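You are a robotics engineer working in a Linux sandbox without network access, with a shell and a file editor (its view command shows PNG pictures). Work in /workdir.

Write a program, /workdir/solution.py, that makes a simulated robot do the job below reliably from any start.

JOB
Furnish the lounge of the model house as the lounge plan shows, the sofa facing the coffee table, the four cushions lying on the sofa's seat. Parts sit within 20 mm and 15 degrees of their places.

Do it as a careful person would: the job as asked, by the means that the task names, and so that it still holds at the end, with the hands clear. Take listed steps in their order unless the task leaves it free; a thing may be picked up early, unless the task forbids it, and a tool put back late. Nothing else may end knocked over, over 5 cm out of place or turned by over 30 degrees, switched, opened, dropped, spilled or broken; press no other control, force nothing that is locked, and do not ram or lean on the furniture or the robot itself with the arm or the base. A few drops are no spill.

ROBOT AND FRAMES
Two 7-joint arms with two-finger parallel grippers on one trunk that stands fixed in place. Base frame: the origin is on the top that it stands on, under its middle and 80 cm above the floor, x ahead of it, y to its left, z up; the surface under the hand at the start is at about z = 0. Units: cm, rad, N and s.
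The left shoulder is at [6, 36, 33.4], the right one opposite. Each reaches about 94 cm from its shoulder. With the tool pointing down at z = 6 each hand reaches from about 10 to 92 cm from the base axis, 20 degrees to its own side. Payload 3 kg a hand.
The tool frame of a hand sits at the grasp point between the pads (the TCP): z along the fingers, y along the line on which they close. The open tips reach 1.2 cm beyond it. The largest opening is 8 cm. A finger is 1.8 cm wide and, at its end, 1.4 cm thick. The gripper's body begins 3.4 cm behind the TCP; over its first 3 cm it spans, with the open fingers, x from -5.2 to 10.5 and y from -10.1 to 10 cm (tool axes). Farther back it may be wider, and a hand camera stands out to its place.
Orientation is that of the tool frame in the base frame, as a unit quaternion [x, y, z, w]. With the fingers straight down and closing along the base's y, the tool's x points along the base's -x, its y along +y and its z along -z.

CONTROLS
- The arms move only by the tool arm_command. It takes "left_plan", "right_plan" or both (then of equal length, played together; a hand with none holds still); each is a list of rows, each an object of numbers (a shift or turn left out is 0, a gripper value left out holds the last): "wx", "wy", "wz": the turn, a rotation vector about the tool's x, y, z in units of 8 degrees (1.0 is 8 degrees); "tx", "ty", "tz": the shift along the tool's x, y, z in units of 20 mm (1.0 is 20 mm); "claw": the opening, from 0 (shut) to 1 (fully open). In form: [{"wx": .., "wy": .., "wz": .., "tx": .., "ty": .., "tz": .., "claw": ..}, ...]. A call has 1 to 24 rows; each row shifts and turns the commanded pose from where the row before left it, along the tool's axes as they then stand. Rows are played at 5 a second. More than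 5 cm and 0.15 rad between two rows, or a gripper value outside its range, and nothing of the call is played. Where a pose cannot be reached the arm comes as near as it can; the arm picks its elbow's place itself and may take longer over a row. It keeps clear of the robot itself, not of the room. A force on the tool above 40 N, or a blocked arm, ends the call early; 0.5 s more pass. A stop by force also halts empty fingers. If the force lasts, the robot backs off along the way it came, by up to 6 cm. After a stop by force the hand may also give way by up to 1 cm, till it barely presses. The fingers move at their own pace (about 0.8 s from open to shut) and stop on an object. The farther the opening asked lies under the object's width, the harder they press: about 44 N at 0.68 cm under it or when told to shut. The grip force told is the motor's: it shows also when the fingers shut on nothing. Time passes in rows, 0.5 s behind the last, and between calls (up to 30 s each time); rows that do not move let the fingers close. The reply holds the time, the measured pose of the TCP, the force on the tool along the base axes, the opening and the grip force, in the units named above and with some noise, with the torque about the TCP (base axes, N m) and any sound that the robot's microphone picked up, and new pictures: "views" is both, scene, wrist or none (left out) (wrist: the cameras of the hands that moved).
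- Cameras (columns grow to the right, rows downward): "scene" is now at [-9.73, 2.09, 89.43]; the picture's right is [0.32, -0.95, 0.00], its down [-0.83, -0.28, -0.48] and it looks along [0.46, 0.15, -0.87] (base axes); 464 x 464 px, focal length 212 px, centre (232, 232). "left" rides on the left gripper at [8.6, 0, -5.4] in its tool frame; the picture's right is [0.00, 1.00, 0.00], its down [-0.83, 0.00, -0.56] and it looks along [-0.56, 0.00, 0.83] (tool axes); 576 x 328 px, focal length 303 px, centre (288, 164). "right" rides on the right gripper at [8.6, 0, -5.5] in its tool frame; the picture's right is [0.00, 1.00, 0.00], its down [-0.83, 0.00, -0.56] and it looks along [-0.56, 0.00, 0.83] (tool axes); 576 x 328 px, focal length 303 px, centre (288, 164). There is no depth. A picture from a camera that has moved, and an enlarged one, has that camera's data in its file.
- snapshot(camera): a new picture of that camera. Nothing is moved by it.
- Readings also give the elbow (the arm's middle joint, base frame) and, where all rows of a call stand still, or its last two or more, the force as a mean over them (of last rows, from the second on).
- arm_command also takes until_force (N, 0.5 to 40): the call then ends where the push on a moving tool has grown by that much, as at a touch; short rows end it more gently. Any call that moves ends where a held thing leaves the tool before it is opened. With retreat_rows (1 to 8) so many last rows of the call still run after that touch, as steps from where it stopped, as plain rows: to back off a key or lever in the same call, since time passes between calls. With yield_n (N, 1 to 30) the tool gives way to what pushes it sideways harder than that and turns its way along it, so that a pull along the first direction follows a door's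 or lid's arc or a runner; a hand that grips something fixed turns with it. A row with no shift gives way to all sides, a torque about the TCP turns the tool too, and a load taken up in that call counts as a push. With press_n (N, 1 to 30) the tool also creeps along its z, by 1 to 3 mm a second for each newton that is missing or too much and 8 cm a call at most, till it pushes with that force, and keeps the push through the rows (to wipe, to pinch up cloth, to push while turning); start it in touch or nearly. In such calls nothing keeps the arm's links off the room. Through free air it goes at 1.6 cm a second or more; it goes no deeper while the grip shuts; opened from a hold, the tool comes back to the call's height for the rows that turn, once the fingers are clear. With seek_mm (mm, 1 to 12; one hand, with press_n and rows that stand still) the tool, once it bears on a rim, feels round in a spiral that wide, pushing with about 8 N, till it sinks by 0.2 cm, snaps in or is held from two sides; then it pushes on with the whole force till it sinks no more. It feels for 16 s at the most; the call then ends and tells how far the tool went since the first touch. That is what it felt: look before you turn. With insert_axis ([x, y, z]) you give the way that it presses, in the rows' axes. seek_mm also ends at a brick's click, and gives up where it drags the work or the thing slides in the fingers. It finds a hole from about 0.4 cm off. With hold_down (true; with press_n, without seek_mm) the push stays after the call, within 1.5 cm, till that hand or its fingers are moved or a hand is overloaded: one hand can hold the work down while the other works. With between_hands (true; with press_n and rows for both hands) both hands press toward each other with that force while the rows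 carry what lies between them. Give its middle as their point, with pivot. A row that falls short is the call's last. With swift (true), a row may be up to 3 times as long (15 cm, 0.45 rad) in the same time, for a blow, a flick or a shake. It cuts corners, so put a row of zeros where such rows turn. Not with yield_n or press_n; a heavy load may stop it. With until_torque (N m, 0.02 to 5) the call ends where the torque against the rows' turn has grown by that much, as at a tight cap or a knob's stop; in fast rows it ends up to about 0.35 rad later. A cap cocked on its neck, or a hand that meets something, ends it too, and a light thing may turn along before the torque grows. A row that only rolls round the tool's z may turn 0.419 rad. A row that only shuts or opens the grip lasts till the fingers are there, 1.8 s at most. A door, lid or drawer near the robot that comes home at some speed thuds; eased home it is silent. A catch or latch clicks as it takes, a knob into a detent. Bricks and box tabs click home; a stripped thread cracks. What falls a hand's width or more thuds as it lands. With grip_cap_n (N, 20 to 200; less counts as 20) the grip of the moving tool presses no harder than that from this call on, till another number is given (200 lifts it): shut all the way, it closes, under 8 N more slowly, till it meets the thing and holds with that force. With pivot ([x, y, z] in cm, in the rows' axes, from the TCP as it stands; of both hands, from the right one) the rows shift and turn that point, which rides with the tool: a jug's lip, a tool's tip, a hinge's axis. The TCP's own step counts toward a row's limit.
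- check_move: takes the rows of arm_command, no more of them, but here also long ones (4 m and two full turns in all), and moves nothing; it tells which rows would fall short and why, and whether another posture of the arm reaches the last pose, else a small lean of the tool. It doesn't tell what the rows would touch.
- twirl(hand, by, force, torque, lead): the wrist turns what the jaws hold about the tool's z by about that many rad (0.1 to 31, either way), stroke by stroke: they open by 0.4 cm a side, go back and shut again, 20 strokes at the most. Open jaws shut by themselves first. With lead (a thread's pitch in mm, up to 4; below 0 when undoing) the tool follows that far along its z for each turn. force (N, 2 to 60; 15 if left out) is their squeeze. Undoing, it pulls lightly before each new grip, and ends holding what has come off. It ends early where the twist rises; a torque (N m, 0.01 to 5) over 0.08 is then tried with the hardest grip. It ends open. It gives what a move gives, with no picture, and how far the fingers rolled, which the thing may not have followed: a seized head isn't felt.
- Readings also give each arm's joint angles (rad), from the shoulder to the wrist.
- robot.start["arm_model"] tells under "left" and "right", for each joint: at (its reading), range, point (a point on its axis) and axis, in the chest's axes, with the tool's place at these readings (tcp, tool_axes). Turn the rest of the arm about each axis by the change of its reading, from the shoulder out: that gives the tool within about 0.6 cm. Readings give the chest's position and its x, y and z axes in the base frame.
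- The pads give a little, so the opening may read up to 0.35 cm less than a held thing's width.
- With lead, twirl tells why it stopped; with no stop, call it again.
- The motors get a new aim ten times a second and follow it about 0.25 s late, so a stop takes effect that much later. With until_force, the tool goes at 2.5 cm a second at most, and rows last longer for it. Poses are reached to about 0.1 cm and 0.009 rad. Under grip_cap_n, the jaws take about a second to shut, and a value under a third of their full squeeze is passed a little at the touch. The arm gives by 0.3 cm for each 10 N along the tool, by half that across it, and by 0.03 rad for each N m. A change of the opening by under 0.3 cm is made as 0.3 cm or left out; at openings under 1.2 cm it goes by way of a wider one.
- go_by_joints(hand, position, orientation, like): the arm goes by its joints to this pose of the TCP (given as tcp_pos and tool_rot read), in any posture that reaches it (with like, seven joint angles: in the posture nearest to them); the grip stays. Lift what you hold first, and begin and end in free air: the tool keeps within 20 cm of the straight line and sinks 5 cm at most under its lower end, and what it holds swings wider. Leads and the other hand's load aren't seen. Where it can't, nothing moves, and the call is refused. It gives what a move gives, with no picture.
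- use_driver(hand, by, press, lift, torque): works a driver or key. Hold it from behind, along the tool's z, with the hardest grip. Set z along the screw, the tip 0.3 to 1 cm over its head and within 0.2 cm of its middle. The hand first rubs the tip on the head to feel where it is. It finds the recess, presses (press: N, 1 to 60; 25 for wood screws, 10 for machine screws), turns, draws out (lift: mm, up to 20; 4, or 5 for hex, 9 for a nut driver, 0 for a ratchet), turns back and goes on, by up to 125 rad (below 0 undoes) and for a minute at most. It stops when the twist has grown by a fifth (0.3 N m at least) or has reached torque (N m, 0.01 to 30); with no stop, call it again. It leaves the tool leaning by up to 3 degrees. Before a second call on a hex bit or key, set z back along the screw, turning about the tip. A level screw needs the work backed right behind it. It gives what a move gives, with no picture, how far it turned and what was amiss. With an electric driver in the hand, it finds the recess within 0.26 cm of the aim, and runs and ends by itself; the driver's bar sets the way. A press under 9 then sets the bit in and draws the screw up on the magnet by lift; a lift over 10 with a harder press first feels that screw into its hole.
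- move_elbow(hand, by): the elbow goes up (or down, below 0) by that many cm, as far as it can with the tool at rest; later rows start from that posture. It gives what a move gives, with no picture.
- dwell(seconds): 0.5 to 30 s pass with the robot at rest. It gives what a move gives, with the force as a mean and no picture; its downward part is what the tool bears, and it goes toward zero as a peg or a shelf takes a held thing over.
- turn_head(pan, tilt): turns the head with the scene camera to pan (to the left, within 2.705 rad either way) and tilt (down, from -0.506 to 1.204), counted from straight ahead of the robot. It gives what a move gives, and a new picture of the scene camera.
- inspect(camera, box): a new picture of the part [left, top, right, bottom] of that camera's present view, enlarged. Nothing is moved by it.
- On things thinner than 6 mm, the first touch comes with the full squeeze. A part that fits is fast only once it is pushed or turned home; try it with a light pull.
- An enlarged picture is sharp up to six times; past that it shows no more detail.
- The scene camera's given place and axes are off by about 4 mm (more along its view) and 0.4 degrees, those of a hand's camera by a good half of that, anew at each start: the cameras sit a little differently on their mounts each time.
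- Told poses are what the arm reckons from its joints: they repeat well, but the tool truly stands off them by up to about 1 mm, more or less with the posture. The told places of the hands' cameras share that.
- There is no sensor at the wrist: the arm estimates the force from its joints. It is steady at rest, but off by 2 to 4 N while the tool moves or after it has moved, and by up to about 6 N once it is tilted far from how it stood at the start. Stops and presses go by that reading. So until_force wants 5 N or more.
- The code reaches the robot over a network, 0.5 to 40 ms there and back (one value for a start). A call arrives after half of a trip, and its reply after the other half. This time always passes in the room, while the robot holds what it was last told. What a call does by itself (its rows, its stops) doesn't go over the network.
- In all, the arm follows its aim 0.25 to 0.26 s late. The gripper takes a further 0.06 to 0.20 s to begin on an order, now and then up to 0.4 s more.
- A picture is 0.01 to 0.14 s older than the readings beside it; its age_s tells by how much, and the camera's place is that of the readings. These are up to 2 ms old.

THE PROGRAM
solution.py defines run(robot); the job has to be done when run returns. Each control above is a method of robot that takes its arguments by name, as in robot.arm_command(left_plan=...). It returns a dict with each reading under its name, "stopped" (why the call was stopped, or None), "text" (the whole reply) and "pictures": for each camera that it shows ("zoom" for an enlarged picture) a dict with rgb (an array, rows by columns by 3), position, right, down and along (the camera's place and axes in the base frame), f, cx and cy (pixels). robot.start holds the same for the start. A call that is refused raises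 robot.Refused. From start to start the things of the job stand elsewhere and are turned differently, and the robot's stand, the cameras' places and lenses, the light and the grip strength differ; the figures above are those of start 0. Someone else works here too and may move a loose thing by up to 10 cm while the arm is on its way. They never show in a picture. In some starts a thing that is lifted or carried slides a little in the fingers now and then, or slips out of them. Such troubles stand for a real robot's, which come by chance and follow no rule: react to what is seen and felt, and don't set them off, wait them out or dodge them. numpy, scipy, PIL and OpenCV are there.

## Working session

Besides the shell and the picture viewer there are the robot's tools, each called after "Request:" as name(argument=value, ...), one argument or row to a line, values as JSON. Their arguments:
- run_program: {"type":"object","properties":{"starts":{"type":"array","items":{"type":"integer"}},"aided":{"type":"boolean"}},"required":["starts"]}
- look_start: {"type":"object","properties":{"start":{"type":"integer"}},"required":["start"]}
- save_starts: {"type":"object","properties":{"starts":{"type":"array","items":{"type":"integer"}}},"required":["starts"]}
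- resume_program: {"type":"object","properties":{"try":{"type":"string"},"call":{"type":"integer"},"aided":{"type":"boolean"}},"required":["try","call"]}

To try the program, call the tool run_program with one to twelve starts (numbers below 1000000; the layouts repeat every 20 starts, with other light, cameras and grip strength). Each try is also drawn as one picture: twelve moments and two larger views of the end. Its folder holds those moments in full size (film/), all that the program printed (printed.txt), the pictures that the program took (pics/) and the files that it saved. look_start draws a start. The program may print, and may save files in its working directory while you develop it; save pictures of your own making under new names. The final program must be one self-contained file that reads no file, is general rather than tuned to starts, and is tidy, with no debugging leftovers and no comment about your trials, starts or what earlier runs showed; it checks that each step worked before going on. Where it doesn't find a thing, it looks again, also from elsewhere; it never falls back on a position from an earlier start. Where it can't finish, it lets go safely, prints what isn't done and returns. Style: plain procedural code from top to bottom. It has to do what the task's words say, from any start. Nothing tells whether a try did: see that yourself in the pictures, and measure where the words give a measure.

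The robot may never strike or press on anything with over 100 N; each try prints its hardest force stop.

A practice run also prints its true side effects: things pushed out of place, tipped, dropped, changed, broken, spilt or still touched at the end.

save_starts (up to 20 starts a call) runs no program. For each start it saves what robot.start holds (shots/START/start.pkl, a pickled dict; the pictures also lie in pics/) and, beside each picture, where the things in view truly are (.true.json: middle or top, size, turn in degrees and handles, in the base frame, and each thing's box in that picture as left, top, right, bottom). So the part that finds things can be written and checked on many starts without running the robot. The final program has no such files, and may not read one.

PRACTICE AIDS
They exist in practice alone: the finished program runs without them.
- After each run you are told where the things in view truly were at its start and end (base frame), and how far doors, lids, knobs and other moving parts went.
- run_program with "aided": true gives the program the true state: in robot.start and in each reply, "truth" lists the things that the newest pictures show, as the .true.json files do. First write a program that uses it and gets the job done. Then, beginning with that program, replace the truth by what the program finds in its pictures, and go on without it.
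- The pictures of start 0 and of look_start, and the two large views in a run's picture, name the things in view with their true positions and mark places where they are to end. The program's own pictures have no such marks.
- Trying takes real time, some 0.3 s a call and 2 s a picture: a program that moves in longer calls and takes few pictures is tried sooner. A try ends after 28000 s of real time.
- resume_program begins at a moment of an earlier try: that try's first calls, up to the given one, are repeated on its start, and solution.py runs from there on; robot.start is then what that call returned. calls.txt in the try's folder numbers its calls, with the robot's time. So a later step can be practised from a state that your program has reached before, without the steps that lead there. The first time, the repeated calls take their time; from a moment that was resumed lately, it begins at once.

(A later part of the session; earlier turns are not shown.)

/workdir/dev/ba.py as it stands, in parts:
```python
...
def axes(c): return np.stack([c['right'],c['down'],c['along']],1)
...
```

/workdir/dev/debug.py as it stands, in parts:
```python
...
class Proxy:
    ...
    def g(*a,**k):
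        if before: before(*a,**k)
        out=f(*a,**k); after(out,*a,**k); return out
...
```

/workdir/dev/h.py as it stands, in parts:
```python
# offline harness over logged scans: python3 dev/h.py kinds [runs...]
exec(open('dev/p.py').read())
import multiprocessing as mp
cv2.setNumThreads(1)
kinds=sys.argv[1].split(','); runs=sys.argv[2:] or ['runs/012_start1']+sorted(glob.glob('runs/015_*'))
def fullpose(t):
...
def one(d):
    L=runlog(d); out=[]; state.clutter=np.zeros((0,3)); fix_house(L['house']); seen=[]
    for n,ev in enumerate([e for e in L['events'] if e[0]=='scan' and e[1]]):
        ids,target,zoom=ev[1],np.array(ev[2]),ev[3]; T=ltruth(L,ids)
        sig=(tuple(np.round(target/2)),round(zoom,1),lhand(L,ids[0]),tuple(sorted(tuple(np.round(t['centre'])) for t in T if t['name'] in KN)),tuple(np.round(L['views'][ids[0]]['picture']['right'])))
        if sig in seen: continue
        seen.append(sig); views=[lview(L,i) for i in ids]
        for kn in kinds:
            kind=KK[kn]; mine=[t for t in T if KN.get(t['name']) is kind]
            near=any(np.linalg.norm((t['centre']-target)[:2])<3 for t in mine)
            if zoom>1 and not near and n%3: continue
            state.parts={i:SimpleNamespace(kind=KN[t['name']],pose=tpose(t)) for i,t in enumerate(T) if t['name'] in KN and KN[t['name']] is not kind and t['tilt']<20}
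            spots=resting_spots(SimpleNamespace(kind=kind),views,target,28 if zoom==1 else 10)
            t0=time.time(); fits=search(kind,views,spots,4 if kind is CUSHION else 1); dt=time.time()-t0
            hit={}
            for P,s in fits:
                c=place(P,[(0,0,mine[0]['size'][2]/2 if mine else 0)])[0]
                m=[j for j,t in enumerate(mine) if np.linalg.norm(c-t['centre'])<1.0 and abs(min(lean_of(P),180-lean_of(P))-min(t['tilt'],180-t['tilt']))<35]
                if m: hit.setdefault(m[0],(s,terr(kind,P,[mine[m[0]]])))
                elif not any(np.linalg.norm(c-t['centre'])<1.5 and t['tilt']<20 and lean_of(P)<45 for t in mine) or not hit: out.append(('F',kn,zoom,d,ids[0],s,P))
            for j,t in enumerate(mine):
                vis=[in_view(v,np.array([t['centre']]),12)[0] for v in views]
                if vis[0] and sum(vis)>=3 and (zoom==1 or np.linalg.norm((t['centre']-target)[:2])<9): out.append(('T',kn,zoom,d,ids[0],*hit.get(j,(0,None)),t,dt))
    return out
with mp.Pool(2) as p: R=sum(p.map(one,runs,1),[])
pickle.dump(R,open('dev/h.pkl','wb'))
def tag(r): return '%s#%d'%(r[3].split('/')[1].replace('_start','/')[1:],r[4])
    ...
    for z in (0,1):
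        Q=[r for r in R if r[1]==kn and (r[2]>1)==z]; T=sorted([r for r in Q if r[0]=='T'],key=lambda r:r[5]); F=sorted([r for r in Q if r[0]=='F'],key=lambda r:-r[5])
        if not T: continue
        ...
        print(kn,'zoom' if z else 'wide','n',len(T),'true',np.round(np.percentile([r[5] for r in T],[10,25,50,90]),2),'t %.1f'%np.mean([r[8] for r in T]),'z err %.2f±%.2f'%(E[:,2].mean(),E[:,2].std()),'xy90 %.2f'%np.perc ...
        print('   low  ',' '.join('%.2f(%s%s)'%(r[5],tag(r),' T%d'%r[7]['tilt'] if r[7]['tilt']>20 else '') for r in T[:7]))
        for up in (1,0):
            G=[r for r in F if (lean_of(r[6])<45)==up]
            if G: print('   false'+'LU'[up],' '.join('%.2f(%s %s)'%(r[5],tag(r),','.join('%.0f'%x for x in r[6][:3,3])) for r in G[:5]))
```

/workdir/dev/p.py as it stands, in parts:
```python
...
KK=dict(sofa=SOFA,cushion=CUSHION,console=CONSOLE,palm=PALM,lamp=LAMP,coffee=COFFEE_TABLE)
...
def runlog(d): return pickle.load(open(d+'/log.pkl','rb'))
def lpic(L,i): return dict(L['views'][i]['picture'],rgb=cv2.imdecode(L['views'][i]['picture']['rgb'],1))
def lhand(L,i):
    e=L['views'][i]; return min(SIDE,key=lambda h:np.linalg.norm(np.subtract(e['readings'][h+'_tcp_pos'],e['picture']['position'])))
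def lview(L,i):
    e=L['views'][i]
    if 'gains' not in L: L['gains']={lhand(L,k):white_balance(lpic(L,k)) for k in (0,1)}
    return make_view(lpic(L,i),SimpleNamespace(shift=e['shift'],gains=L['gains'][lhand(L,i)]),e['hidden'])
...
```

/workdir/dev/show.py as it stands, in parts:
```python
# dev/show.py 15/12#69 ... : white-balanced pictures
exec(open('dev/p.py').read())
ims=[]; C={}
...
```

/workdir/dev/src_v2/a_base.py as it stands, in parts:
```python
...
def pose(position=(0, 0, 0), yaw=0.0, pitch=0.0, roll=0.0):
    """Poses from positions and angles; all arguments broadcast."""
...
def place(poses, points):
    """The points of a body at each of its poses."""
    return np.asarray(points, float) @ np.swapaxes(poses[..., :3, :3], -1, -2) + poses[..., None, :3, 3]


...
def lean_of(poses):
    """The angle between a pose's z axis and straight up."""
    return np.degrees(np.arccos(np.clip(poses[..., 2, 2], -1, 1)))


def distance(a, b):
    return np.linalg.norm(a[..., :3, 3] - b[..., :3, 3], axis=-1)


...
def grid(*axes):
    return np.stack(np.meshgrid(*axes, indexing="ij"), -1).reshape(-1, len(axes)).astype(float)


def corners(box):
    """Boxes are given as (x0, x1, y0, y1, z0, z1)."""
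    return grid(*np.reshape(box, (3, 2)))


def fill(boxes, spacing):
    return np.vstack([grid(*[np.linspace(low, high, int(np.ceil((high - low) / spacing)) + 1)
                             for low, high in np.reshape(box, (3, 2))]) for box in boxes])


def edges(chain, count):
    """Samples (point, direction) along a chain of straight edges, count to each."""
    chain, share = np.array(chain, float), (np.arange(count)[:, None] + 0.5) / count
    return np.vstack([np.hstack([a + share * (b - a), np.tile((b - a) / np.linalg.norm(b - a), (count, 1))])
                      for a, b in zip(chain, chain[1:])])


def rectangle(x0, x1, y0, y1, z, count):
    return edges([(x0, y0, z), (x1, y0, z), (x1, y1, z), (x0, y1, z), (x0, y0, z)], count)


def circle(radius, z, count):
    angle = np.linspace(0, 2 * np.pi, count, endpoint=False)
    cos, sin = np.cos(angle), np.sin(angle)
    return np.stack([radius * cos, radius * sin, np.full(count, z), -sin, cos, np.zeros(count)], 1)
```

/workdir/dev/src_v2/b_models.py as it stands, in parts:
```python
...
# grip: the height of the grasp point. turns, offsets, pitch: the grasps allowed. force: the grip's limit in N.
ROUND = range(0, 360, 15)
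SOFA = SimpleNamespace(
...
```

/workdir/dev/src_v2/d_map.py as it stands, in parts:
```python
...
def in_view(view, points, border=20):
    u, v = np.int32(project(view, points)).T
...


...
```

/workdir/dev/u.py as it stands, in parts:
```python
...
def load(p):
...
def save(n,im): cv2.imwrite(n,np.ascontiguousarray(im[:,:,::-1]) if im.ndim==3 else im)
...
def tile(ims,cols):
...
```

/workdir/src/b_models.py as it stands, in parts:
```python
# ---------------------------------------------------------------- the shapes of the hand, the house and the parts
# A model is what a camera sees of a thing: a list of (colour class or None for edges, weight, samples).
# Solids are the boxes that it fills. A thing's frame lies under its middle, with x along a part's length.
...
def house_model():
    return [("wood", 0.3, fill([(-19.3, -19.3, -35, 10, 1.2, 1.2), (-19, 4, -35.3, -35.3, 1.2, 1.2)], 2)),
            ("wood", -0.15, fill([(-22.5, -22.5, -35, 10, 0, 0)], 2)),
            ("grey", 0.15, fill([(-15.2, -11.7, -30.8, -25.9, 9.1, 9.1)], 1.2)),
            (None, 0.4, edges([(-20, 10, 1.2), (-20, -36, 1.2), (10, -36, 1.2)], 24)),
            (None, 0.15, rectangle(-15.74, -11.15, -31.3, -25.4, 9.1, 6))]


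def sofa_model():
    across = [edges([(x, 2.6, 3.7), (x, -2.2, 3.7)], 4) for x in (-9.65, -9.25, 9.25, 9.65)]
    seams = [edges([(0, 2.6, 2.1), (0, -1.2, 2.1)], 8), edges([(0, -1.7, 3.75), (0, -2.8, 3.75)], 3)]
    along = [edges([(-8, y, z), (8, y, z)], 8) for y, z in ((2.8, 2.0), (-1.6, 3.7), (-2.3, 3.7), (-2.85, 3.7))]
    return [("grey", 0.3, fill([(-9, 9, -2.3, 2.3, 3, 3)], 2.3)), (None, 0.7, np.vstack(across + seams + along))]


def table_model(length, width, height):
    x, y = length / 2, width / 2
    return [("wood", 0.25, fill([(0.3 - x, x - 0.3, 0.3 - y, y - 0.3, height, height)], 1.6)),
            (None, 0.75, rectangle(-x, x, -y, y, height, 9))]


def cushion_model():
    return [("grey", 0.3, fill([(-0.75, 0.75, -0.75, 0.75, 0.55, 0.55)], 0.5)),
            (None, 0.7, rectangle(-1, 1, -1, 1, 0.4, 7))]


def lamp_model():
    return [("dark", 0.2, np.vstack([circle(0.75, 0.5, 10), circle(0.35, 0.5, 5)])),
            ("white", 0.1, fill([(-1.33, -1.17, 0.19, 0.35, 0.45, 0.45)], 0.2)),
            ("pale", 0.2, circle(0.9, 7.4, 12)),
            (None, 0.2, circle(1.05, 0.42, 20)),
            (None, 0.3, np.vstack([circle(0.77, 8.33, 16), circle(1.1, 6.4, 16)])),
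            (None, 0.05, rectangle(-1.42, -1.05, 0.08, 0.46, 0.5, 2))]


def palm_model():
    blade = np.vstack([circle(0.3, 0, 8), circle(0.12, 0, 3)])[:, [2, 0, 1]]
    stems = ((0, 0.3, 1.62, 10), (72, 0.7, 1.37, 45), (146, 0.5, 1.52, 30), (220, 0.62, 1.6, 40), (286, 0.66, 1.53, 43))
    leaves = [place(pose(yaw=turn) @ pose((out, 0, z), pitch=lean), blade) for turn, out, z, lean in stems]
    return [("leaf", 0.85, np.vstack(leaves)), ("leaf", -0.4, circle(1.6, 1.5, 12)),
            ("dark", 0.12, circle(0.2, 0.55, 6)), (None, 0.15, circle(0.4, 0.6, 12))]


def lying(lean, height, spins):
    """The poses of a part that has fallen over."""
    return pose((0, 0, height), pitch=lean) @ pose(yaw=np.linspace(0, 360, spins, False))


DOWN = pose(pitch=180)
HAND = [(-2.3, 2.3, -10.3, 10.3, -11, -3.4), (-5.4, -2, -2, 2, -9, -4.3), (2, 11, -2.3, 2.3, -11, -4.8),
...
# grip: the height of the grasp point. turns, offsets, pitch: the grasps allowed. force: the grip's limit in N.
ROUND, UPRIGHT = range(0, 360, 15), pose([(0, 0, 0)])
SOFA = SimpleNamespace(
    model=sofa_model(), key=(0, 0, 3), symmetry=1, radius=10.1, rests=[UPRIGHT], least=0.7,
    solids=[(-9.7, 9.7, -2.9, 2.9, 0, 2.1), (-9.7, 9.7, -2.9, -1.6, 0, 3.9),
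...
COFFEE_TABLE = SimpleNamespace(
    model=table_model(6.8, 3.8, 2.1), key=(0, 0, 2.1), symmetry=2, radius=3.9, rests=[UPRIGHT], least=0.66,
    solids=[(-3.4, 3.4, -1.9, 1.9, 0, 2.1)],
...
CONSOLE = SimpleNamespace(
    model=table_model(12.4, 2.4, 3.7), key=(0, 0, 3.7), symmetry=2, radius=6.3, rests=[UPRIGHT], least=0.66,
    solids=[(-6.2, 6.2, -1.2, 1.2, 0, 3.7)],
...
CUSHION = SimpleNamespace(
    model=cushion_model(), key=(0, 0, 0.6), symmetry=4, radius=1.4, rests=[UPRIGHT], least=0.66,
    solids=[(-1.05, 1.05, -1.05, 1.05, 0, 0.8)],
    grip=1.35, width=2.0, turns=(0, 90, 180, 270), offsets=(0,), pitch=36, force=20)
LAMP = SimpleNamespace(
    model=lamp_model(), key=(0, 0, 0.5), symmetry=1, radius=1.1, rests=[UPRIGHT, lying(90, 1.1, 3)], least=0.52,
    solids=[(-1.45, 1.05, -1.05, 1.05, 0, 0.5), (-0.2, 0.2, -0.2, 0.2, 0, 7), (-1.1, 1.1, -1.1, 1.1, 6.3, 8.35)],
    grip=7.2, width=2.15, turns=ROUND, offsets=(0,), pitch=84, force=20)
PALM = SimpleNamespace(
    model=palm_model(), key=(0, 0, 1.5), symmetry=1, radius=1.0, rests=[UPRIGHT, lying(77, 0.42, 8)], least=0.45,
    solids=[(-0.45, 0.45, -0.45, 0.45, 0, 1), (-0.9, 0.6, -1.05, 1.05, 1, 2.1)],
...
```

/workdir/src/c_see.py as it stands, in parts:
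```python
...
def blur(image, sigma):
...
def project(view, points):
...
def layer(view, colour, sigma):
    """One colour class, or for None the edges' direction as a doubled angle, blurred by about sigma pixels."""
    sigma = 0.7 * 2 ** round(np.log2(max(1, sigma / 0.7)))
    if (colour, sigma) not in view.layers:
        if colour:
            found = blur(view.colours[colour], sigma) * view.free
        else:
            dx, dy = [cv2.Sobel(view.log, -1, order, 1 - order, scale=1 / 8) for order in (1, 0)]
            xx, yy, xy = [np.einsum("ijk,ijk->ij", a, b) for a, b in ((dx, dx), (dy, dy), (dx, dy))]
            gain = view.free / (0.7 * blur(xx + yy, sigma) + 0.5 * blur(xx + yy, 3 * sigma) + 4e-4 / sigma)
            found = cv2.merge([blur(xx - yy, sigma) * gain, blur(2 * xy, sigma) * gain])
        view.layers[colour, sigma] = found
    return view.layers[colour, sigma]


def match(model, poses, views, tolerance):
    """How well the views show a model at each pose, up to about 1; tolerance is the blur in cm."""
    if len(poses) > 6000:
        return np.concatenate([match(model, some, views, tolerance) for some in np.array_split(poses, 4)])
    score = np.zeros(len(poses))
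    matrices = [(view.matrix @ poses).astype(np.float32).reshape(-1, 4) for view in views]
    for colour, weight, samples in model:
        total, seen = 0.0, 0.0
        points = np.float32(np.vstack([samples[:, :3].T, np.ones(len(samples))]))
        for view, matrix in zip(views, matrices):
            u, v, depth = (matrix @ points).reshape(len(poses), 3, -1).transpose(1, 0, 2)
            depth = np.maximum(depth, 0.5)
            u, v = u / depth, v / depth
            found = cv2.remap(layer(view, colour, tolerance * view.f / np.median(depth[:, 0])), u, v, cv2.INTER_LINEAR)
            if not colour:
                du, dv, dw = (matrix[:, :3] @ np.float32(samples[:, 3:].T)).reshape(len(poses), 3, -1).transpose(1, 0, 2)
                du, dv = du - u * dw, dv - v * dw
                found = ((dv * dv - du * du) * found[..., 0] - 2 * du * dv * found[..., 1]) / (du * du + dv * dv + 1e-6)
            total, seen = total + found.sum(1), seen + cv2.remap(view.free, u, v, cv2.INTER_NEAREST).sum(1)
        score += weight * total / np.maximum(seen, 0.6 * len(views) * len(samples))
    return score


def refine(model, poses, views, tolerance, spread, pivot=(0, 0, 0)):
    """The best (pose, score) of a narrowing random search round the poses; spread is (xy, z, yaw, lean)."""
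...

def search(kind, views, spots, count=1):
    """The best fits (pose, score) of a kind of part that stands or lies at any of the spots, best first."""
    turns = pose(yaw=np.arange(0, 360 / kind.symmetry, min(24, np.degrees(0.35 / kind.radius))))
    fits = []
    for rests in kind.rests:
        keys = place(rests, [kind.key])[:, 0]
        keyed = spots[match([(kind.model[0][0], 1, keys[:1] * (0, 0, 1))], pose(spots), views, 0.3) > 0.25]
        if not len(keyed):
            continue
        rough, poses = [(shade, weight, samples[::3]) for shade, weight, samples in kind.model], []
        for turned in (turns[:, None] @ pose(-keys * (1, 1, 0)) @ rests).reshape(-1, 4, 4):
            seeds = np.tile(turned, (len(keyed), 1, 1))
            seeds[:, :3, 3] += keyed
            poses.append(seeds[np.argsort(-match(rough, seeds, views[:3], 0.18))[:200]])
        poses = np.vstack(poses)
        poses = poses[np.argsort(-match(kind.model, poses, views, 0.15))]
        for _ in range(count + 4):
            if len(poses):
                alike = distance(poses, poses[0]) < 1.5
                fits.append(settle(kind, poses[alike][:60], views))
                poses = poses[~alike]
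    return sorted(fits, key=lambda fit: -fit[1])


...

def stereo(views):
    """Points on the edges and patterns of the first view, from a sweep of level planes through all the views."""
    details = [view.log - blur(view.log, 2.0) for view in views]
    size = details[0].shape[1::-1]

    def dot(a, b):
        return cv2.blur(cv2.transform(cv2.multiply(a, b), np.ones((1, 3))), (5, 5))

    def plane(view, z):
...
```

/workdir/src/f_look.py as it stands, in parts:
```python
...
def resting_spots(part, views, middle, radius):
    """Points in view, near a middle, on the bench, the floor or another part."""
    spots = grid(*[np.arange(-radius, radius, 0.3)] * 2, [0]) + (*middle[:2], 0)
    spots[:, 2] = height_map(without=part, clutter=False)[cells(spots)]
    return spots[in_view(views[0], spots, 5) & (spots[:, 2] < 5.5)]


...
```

View /workdir/v/a.png

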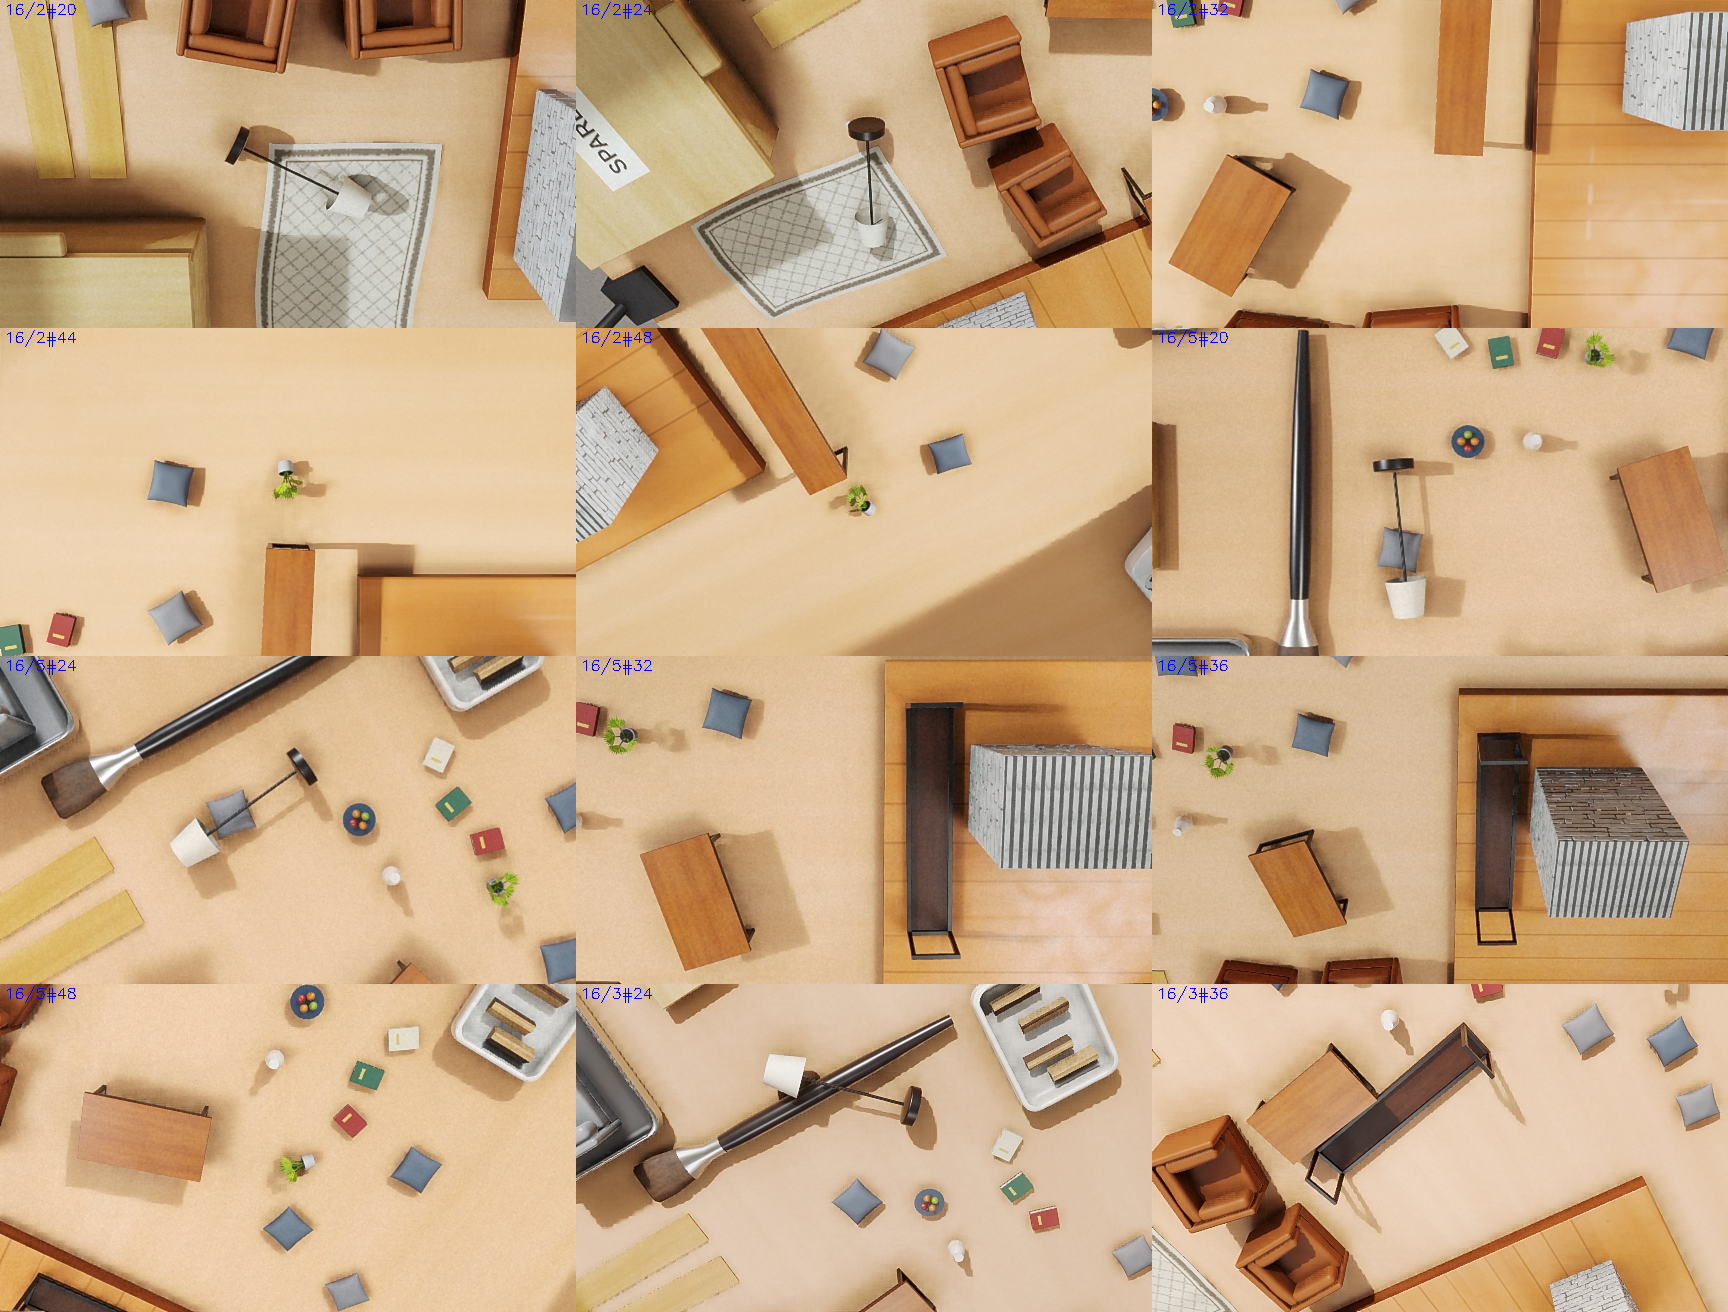

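```bash
cd /workdir && python3 - <<'E'
def sub(f,a,b):
    s=open(f).read(); assert s.count(a)==1,(f,a,s.count(a)); open(f,'w').write(s.replace(a,b))
def between(f,a,b,new):
    s=open(f).read(); i=s.index(a); j=s.index(b,i); open(f,'w').write(s[:i]+new+s[j:])
f='src/b_models.py'
sub(f,'# A model is what a camera sees of a thing: a list of (colour class or None for edges, weight, samples).','# A model is what a camera sees of a thing: a list of features (colour class or None for edges, weight, samples).')
sub(f,'("wood", -0.15,','("not wood", 0.15,')
between(f,'def sofa_model','DOWN = pose','''def sofa_model():
    arms = [np.vstack([edges([(x, 2.6, 3.7), (x, -2.2, 3.7)], 5) for x in (9.65 * side, 9.25 * side)]) for side in (1, -1)]
    seams = np.vstack([edges([(0, 2.6, 2.1), (0, -1.2, 2.1)], 8), edges([(0, -1.7, 3.75), (0, -2.8, 3.75)], 3)])
    back = np.vstack([edges([(-8, y, 3.7), (8, y, 3.7)], 8) for y in (-1.6, -2.3, -2.85)])
    return [("grey", 0.3, fill([(-9, 9, -2.3, 2.3, 3, 3)], 2.3)), (None, 0.15, arms[0]), (None, 0.15, arms[1]),
            (None, 0.12, seams), (None, 0.2, back), (None, 0.08, edges([(-8, 2.8, 2), (8, 2.8, 2)], 8))]


def top_model(colour, weight, x, y, z):
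    """A level rectangle of one colour, reaching x and y to either side."""
    return [(colour, weight, grid(np.linspace(0.3 - x, x - 0.3, 5), np.linspace(0.3 - y, y - 0.3, 3), [z]))] + [
        (None, 0.2, side) for side in np.split(rectangle(-x, x, -y, y, z, 9), 4)]


def edgewise_cushion_model():
    lens = [(0, -1, 0.4), (0, -0.6, 0.68), (0, 0, 0.79), (0, 0.6, 0.68), (0, 1, 0.4)]
    round_it = grid([0], (-0.8, 0, 0.8), (-0.4, 1.2)), grid([0], (-1.4, 1.4), (0.3, 0.5))
    return [("grey", 0.3, fill([(0, 0, -0.6, 0.6, 0.3, 0.5)], 0.3)), (None, 0.2, edges(lens, 3)),
            (None, 0.2, edges(np.multiply(lens, (1, 1, -1)) + (0, 0, 0.8), 3))] + [("not grey", 0.15, each) for each in round_it]


def lamp_model():
    return [("dark", 0.2, np.vstack([circle(0.75, 0.5, 10), circle(0.35, 0.5, 5)])),
            ("not dark", 0.1, circle(1.8, 0, 12)),
            ("white", 0.04, fill([(-1.33, -1.17, 0.19, 0.35, 0.45, 0.45)], 0.2)),
            (None, 0.03, rectangle(-1.42, -1.05, 0.08, 0.46, 0.5, 2)),
            (None, 0.25, circle(1.05, 0.42, 20)), (None, 0.25, circle(0.77, 8.33, 16)), (None, 0.13, circle(1.1, 6.4, 16))]


def fallen_lamp_model():
    return [("dark", 0.15, grid([-0.3], np.linspace(-0.8, 0.8, 5), [0.25])),
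            ("not dark", 0.15, grid([0], (-0.6, 0.6), np.linspace(1.5, 5.5, 5))),
            ("not dark", 0.08, grid([0], (-1.6, 1.6), [0.25])),
            ("pale", 0.15, grid([-0.6], (-0.5, 0, 0.5), (6.8, 7.4, 8))),
            (None, 0.2, edges([(0, 0, 1), (0, 0, 6)], 15)),
            (None, 0.12, np.vstack([circle(1.05, z, 16)[5:12] for z in (0, 0.48)])),
            (None, 0.1, np.vstack([edges([(0, 1.1 * side, 6.4), (0, 0.77 * side, 8.33)], 6) for side in (1, -1)])),
            (None, 0.1, np.vstack([circle(1.1, 6.4, 16)[5:12], circle(0.77, 8.33, 16)[5:12]]))]


def palm_model():
    blade = np.vstack([circle(0.3, 0, 8), circle(0.12, 0, 3)])[:, [2, 0, 1]]
    stems = ((0, 0.3, 1.62, 10), (72, 0.7, 1.37, 45), (146, 0.5, 1.52, 30), (220, 0.62, 1.6, 40), (286, 0.66, 1.53, 43))
    leaves = [place(pose(yaw=turn) @ pose((out, 0, z), pitch=lean), blade) for turn, out, z, lean in stems]
    return [("leaf", 0.55, np.vstack(leaves)), ("not leaf", 0.3, circle(1.6, 1.5, 12)),
            ("dark", 0.07, circle(0.2, 0.55, 6)), (None, 0.08, circle(0.4, 0.6, 12))]


def fallen_palm_model():
    sides = np.vstack([edges([(0, 0.33 * side, 0), (0, 0.42 * side, 0.6)], 4) for side in (1, -1)])
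    return [("leaf", 0.4, grid([0], (-0.55, 0, 0.55), (1.25, 1.5, 1.75))),
            ("not leaf", 0.2, circle(1.5, 0, 12)[:, [2, 0, 1]] + (0, 0, 1.4)),
            ("grey", 0.25, grid([-0.25], (-0.18, 0, 0.18), (0.15, 0.4))),
            (None, 0.15, np.vstack([sides, circle(0.33, 0, 12)[4:9]]))]


''')
s=open(f).read()
s=s.replace('ROUND, UPRIGHT = range(0, 360, 15), pose([(0, 0, 0)])','ROUND = range(0, 360, 15)')
s=s.replace('rests=[UPRIGHT], ','').replace('rests=[UPRIGHT, lying(90, 1.1, 3)], ','').replace('rests=[UPRIGHT, lying(77, 0.42, 8)], ','')
s=s.replace('model=sofa_model(),','rests=[(pose(), sofa_model())],').replace('model=table_model(6.8, 3.8, 2.1),','rests=[(pose(), top_model("wood", 0.1, 3.4, 1.9, 2.1))],').replace('model=table_model(12.4, 2.4, 3.7),','rests=[(pose(), top_model("wood", 0.1, 6.2, 1.2, 3.7))],')
s=s.replace('model=cushion_model(),','rests=[(pose(), top_model("grey", 0.3, 1, 1, 0.42)), (pose((0, 0, 1.05), pitch=90), edgewise_cushion_model())],\n   ')
s=s.replace('model=lamp_model(),','rests=[(pose(), lamp_model()), (pose((0, 0, 1.1), pitch=90), fallen_lamp_model())],\n   ')
s=s.replace('model=palm_model(),','rests=[(pose(), palm_model()), (pose((0, 0, 0.36), pitch=75), fallen_palm_model())],\n   ')
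open(f,'w').write(s)
f='src/c_see.py'
sub(f,'''        if colour:
            found = blur(view.colours[colour], sigma) * view.free
''','''        if colour:
            found = blur(view.colours[colour.split()[-1]], sigma)
            found = (1 - found if colour.startswith("not") else found) * view.free
''')
sub(f,'''    """How well the views show a model at each pose, up to about 1; tolerance is the blur in cm."""''','''    """How well the views show all of a model's features at each pose, up to about 1; tolerance is the blur in cm."""''')
sub(f,'''        score += weight * total / np.maximum(seen, 0.6 * len(views) * len(samples))
    return score
''','''        unseen = np.maximum(0, 0.4 * len(views) * len(samples) - seen)
        support = (total + 0.3 * unseen) / (seen + unseen)
        score += weight * np.log(0.15 + np.maximum(support, 0.1 * support))
    return np.exp(score / sum(weight for _, weight, _ in model)) - 0.15
''')
between(f,'def search(','def stereo(','''def model_of(kind, lying_at):
    return kind.rests[-1 if lean_of(lying_at) > 45 else 0][1]


def search(kind, views, spots, count=1):
    """The best fits (pose, score) of a kind of part that stands or lies at any of the spots, best first."""
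    fits = []
    for index, (rest, model) in enumerate(kind.rests):
        colour, _, samples = model[0]
        key = place(rest, samples[:, :3]).mean(0)
        keyed = spots[match([(colour, 1, key[None] * (0, 0, 1))], pose(spots), views, 0.3) > 0.25 * (colour != "wood")]
        if not len(keyed):
            continue
        rough, poses = [(shade, weight, points[::2]) for shade, weight, points in model], []
        size = max(abs(place(rest, corners(box))[:, :2] - key[:2]).max() for box in kind.solids)
        for turn in np.arange(0, 360 if index else 360 / kind.symmetry, min(24, np.degrees(0.35 / size))):
            seeds = np.tile(pose(yaw=turn) @ pose(-key * (1, 1, 0)) @ rest, (len(keyed), 1, 1))
            seeds[:, :3, 3] += keyed
            poses.append(seeds[np.argsort(-match(rough, seeds, views[:3], 0.18))[:200]])
        poses = np.vstack(poses)
        poses = poses[np.argsort(-match(model, poses, views, 0.15))]
        for _ in range(count + 3):
            if len(poses):
                alike = distance(poses, poses[0]) < 1.5
                spread = (0.15, 0, 15 / size, 1.5 * (kind is LAMP))
                fits.append(refine(model, poses[alike][:60], views, 0.15, spread, samples[:, :3].mean(0)))
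                poses = poses[~alike]
    return sorted(fits, key=lambda fit: -fit[1])


''')
s=open('dev/h.py').read()
s=s.replace("runs=sys.argv[2:] or ['runs/012_start1']+sorted(glob.glob('runs/015_*'))","runs=sys.argv[2:] or sorted(['runs/012_start1']+glob.glob('runs/01[56]_*'),key=lambda d:-os.path.getsize(d+'/log.pkl'))").replace('import multiprocessing as mp','import multiprocessing as mp,os')
s=s.replace("if vis[0] and","if not (t['tilt']>135 and kind is not CUSHION) and vis[0] and").replace("if r[7]['tilt']>20 else '') for r in T[:7]))","if r[7]['tilt']>20 else '') for r in T[:7]),'| lying',' '.join('%.2f'%r[5] for r in T if 45<r[7]['tilt']<135))")
s=s.replace("T=sorted([r for r in Q if r[0]=='T']","T=sorted([r for r in Q if r[0]=='T' and not (r[7]['tilt']>135 and r[7]['centre'][2]<2 and r[3].endswith('t12'))]")
s=s.replace("if zoom>1 and not near and n%3: continue","if zoom>1 and not near and n%3 or n>45 and n%4: continue")
s=s.replace("        for up in (1,0):\n            G=[r for r in F if (lean_of(r[6])<45)==up]","        for up in (1,0):\n            G=[]\n            for r in F:\n                if (lean_of(r[6])<45)==up and len(G)<6 and not any(r[3]==g[3] and distance(r[6],g[6])<2 for g in G): G.append(r)")
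open('dev/h.py','w').write(s)
E
time python3 dev/h.py lamp,palm,cushion
```

```text
lamp wide n 31 true [0.59 0.63 0.67 0.76] t 2.0 z err -0.05±0.00 xy90 0.19 yaw [  3.   6. 116.]
   low   0.45(15/12#137) 0.48(15/4#4) 0.51(12/1#4) 0.59(15/10#4) 0.60(15/0#4) 0.62(15/10#8) 0.62(16/5#8) | lying 0.64 0.73 0.74 0.76 0.77 0.79
   falseU 0.46(16/3#4 33,25,1) 0.45(12/1#12 57,27,3) 0.45(15/4#12 57,27,3) 0.44(15/9#162 45,-19,0) 0.44(15/12#102 57,27,3)
   falseL 0.58(15/0#23 53,30,2) 0.57(12/1#89 53,-45,1) 0.57(15/9#30 48,35,2) 0.56(15/12#198 53,9,2) 0.56(15/16#4 32,-11,1)
lamp zoom n 15 true [0.66 0.69 0.74 0.82] t 1.6 z err -0.06±0.03 xy90 0.21 yaw [  1.   5. 103.]
   low   0.63(15/9#16) 0.66(15/18#16) 0.67(15/11#64) 0.67(15/4#48) 0.70(15/12#16) 0.72(15/10#16) 0.73(15/0#16) | lying 0.82 0.86
   falseU 0.49(15/0#58 47,-23,0) 0.48(15/10#58 47,-0,0) 0.43(15/16#16 46,-40,0) 0.42(12/1#100 55,18,3) 0.42(15/4#69 47,-20,0)
   falseL 0.55(15/16#16 44,-49,1) 0.54(12/1#37 30,-11,1) 0.54(15/11#43 41,7,1) 0.54(15/11#43 40,12,1) 0.54(15/16#16 44,-52,1)
palm wide n 32 true [0.58 0.62 0.69 0.77] t 0.4 z err -0.04±0.02 xy90 0.20 yaw [  2.  11. 111.]
   low   0.45(15/12#110) 0.53(15/4#8) 0.57(15/9#108) 0.58(15/9#88) 0.59(15/9#8) 0.60(15/9#112) 0.60(16/3#12) | lying 0.63 0.65 0.68 0.71 0.73
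   falseU 0.66(15/9#170 44,34,1) 0.52(15/12#274 47,12,1) 0.49(16/5#40 30,-22,-0) 0.49(15/12#210 49,8,1) 0.49(12/1#89 40,-27,0)
   falseL 0.65(15/12#274 48,12,5) 0.55(15/12#274 46,14,2) 0.53(16/5#16 52,-43,0) 0.51(15/9#37 67,39,0) 0.51(16/5#16 50,-45,0)
palm zoom n 39 true [0.79 0.82 0.84 0.87] t 0.3 z err -0.03±0.02 xy90 0.19 yaw [ 3.  6. 12.]
   low   0.69(15/4#90) 0.71(16/2#48 T71) 0.77(15/12#214) 0.77(15/10#58 T77) 0.79(15/4#137) 0.80(15/9#16) 0.80(15/9#58) | lying 0.71 0.77 0.81 0.82 0.82 0.82 0.84 0.85 0.85 0.86 0.87
   falseU 0.63(16/2#48 21,-14,0) 0.59(16/3#48 19,5,-0) 0.59(15/10#58 45,-15,0) 0.57(16/5#48 29,-22,0) 0.56(15/12#370 47,12,1)
   falseL 0.64(15/11#43 25,10,0) 0.59(15/11#145 42,41,5) 0.59(15/12#370 48,9,5) 0.57(15/11#43 25,8,0) 0.56(15/12#370 47,12,5)
cushion wide n 147 true [0.67 0.72 0.77 0.88] t 0.8 z err -0.00±0.04 xy90 0.24 yaw [ 0.  1. 12.]
   low   0.00(15/12#137) 0.00(15/0#12) 0.00(16/5#40) 0.49(15/12#274) 0.51(16/5#28) 0.51(15/12#110) 0.59(15/12#274) | lying 0.70 0.72 0.74 0.75 0.76 0.76 0.76 0.77 0.77 0.77 0.77
   falseU 0.54(15/12#57 52,16,3) 0.54(15/18#12 56,72,3) 0.50(15/12#114 56,33,3) 0.49(15/0#12 56,52,3) 0.49(15/12#274 52,14,5)
   falseL 0.73(15/12#514 22,-45,1) 0.73(16/2#16 52,-50,1) 0.72(15/12#514 26,-45,1) 0.72(15/9#166 33,-15,1) 0.71(15/12#290 45,-44,1)
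cushion zoom n 161 true [0.7  0.75 0.8  0.88] t 0.7 z err 0.02±0.04 xy90 0.29 yaw [0. 1. 4.]
   low   0.61(15/18#96 T180) 0.65(15/18#96) 0.65(15/4#76) 0.65(15/0#79) 0.66(15/18#96) 0.66(15/0#79) 0.66(15/9#134) | lying 0.80 0.80
   falseU 0.53(15/9#72 42,-18,0) 0.52(15/12#226 52,16,3) 0.49(15/16#116 52,16,3) 0.48(15/12#370 60,13,3) 0.48(15/11#159 43,48,3)
   falseL 0.77(15/10#51 20,-1,1) 0.77(15/0#65 41,-20,1) 0.73(15/16#16 44,-40,1) 0.72(15/12#16 33,-39,1) 0.72(15/4#48 26,-16,1)
real	3m58.199s
user	7m51.613s
sys	0m0.852s
```

```bash
cd /workdir && cat > dev/crops.py <<'E'
# crops of the harness's worst cases: dev/crops.py kind F|FL|FU|T|Y n
exec(open('dev/p.py').read())
R=pickle.load(open('dev/h.pkl','rb')); C={}; ims=[]
for spec in sys.argv[1:]:
    kn,what,n=spec.split(':'); kind=KK[kn]; Q=[r for r in R if r[1]==kn and r[0]==('F' if what[0]=='F' else 'T')]
    if what[0]=='F': Q=[r for r in sorted(Q,key=lambda r:-r[5]) if what=='F' or (lean_of(r[6])>45)==(what=='FL')]
    elif what=='Y': Q=sorted([r for r in Q if r[6] is not None and r[7]['tilt']<20],key=lambda r:-abs(r[6][3]))
    else: Q=[r for r in sorted(Q,key=lambda r:r[5]) if what=='T' or 45<r[7]['tilt']<135]
    G=[]
    for r in Q:
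        c=place(r[6],[kind.key])[0] if r[0]=='F' else np.array(r[7]['centre'])
        if len(G)>=int(n): break
        if any(g[0]==r[3] and np.linalg.norm(g[1]-c)<2 for g in G): continue
        G.append((r[3],c)); L=C.get(r[3]) or runlog(r[3]); C[r[3]]=L; i=r[4]; v=lview(L,i); rgb=np.uint8(np.clip(lpic(L,i)['rgb']*L['gains'][lhand(L,i)],0,255)); px=220
        size=max(2.2,kind.radius*1.4,7 if kind is LAMP else 0); u=project(v,c); s=v.f/((c-v.eye)@v.axes[2])*size*2/px
        im=cv2.warpAffine(rgb,np.array([[s,0,u[0]-s*px/2],[0,s,u[1]-s*px/2]]),(px,px),flags=cv2.INTER_CUBIC|cv2.WARP_INVERSE_MAP)
        if r[0]=='F':
            for col,w,S in model_of(kind,r[6]):
                for p in (project(v,place(r[6],S[:,:3]))-u)/s+px/2: cv2.circle(im,tuple(np.int32(p)),1,(255,0,255) if col is None else (0,0,255) if col[:3]=='not' else (0,255,255),-1)
        cv2.putText(im,'%s %.2f %s#%d z%.1f'%(what,r[5],r[3][6:].replace('_start','/'),i,r[2]),(2,12),0,.42,(0,0,255),1); ims.append(im)
save('v/a.png',tile(ims,8))
E
python3 dev/crops.py cushion:FL:8 cushion:TL:2 cushion:T:6 lamp:Y:3 lamp:T:3 palm:FU:2
```

```text
(no output)
```

View /workdir/v/a.png

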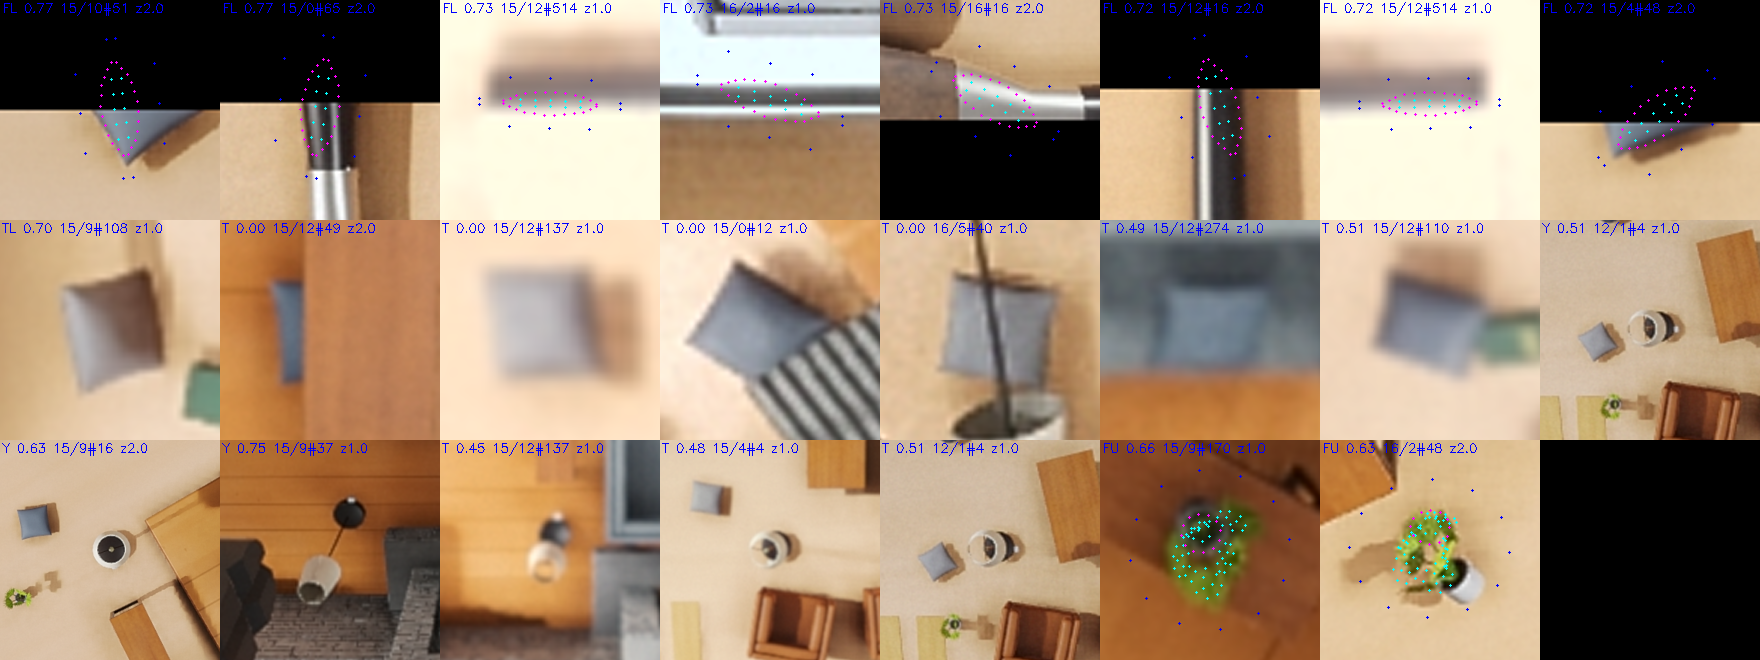

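```bash
cd /workdir && python3 - <<'E'
def sub(f,a,b):
    s=open(f).read(); assert s.count(a)==1,(f,a,s.count(a)); open(f,'w').write(s.replace(a,b))
sub('src/f_look.py','return spots[in_view(views[0], spots, 5) & (spots[:, 2] < 5.5)]','return spots[(sum(in_view(view, spots, 8) for view in views) >= 3) & (spots[:, 2] < 5.5)]')
E
time python3 dev/h.py coffee,console,sofa; python3 dev/crops.py coffee:T:4 coffee:F:4 console:T:4 console:F:4 sofa:T:4 sofa:F:4
```

```text
coffee wide n 43 true [0.59 0.63 0.85 0.93] t 1.7 z err -0.05±0.00 xy90 0.21 yaw [0. 1. 1.]
   low   0.48(15/12#137) 0.52(15/12#69) 0.53(15/12#210) 0.56(15/12#114) 0.59(15/12#182) 0.61(15/9#116) 0.62(15/12#53) | lying 
   falseU 0.57(15/9#146 42,8,0) 0.56(15/12#57 30,-8,1) 0.55(15/12#73 44,20,1) 0.54(15/9#92 43,0,0) 0.52(15/12#53 47,-16,0)
coffee zoom n 20 true [0.67 0.7  0.9  0.94] t 0.7 z err -0.05±0.00 xy90 0.25 yaw [0. 1. 1.]
   low   0.60(15/11#145) 0.67(15/18#96) 0.67(15/9#134) 0.69(15/11#106) 0.70(15/0#79) 0.70(15/12#178) 0.76(15/4#137) | lying 
   falseU 0.60(15/10#30 49,3,-0) 0.57(15/12#30 49,-17,0) 0.56(15/11#43 44,5,0) 0.52(12/1#30 47,-18,0) 0.51(12/1#16 49,-25,0)
console wide n 47 true [0.61 0.63 0.67 0.9 ] t 2.8 z err -0.05±0.00 xy90 0.19 yaw [0. 1. 1.]
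   low   0.00(15/11#12) 0.48(15/12#137) 0.53(15/12#53) 0.60(15/9#198) 0.61(15/12#274) 0.61(15/9#158) 0.61(15/12#57) | lying 
   falseU 0.62(15/9#198 51,64,1) 0.60(15/18#12 56,79,1) 0.60(15/10#12 56,59,1) 0.59(15/0#12 57,59,1) 0.55(15/11#12 52,69,1)
console zoom n 24 true [0.62 0.68 0.78 0.96] t 1.1 z err -0.05±0.00 xy90 0.23 yaw [0. 1. 1.]
   low   0.59(15/4#137) 0.61(15/4#141) 0.62(12/1#100) 0.63(15/12#214) 0.67(12/1#130) 0.68(15/0#16) 0.69(15/12#226) | lying 
   falseU 0.53(15/16#43 47,-21,0) 0.50(15/0#79 43,29,1) 0.50(12/1#100 41,10,1) 0.48(15/11#145 45,42,1) 0.47(15/12#141 39,12,1)
sofa wide n 35 true [0.78 0.85 0.87 0.89] t 4.4 z err -0.05±0.00 xy90 0.22 yaw [0. 1. 1.]
   low   0.68(15/12#274) 0.70(15/12#73) 0.71(15/12#57) 0.76(15/12#137) 0.82(15/12#198) 0.82(15/12#53) 0.83(15/12#69) | lying 
   falseU 0.66(15/18#23 28,68,1) 0.65(15/12#12 28,28,1) 0.64(15/16#12 28,28,1) 0.63(12/1#12 28,28,1) 0.62(15/4#12 28,28,1)
sofa zoom n 28 true [0.77 0.8  0.84 0.86] t 2.3 z err -0.05±0.00 xy90 0.35 yaw [0. 0. 1.]
   low   0.76(15/12#370) 0.76(15/11#145) 0.76(15/11#114) 0.78(15/12#65) 0.78(15/16#116) 0.78(12/1#100) 0.79(15/12#226) | lying 
   falseU 0.64(15/12#178 53,16,1) 0.58(15/11#163 43,-22,-0) 0.57(15/12#178 43,16,4) 0.57(15/11#114 30,46,1) 0.53(15/11#145 38,46,4)
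real	8m43.253s
user	16m49.236s
sys	0m0.528s
```

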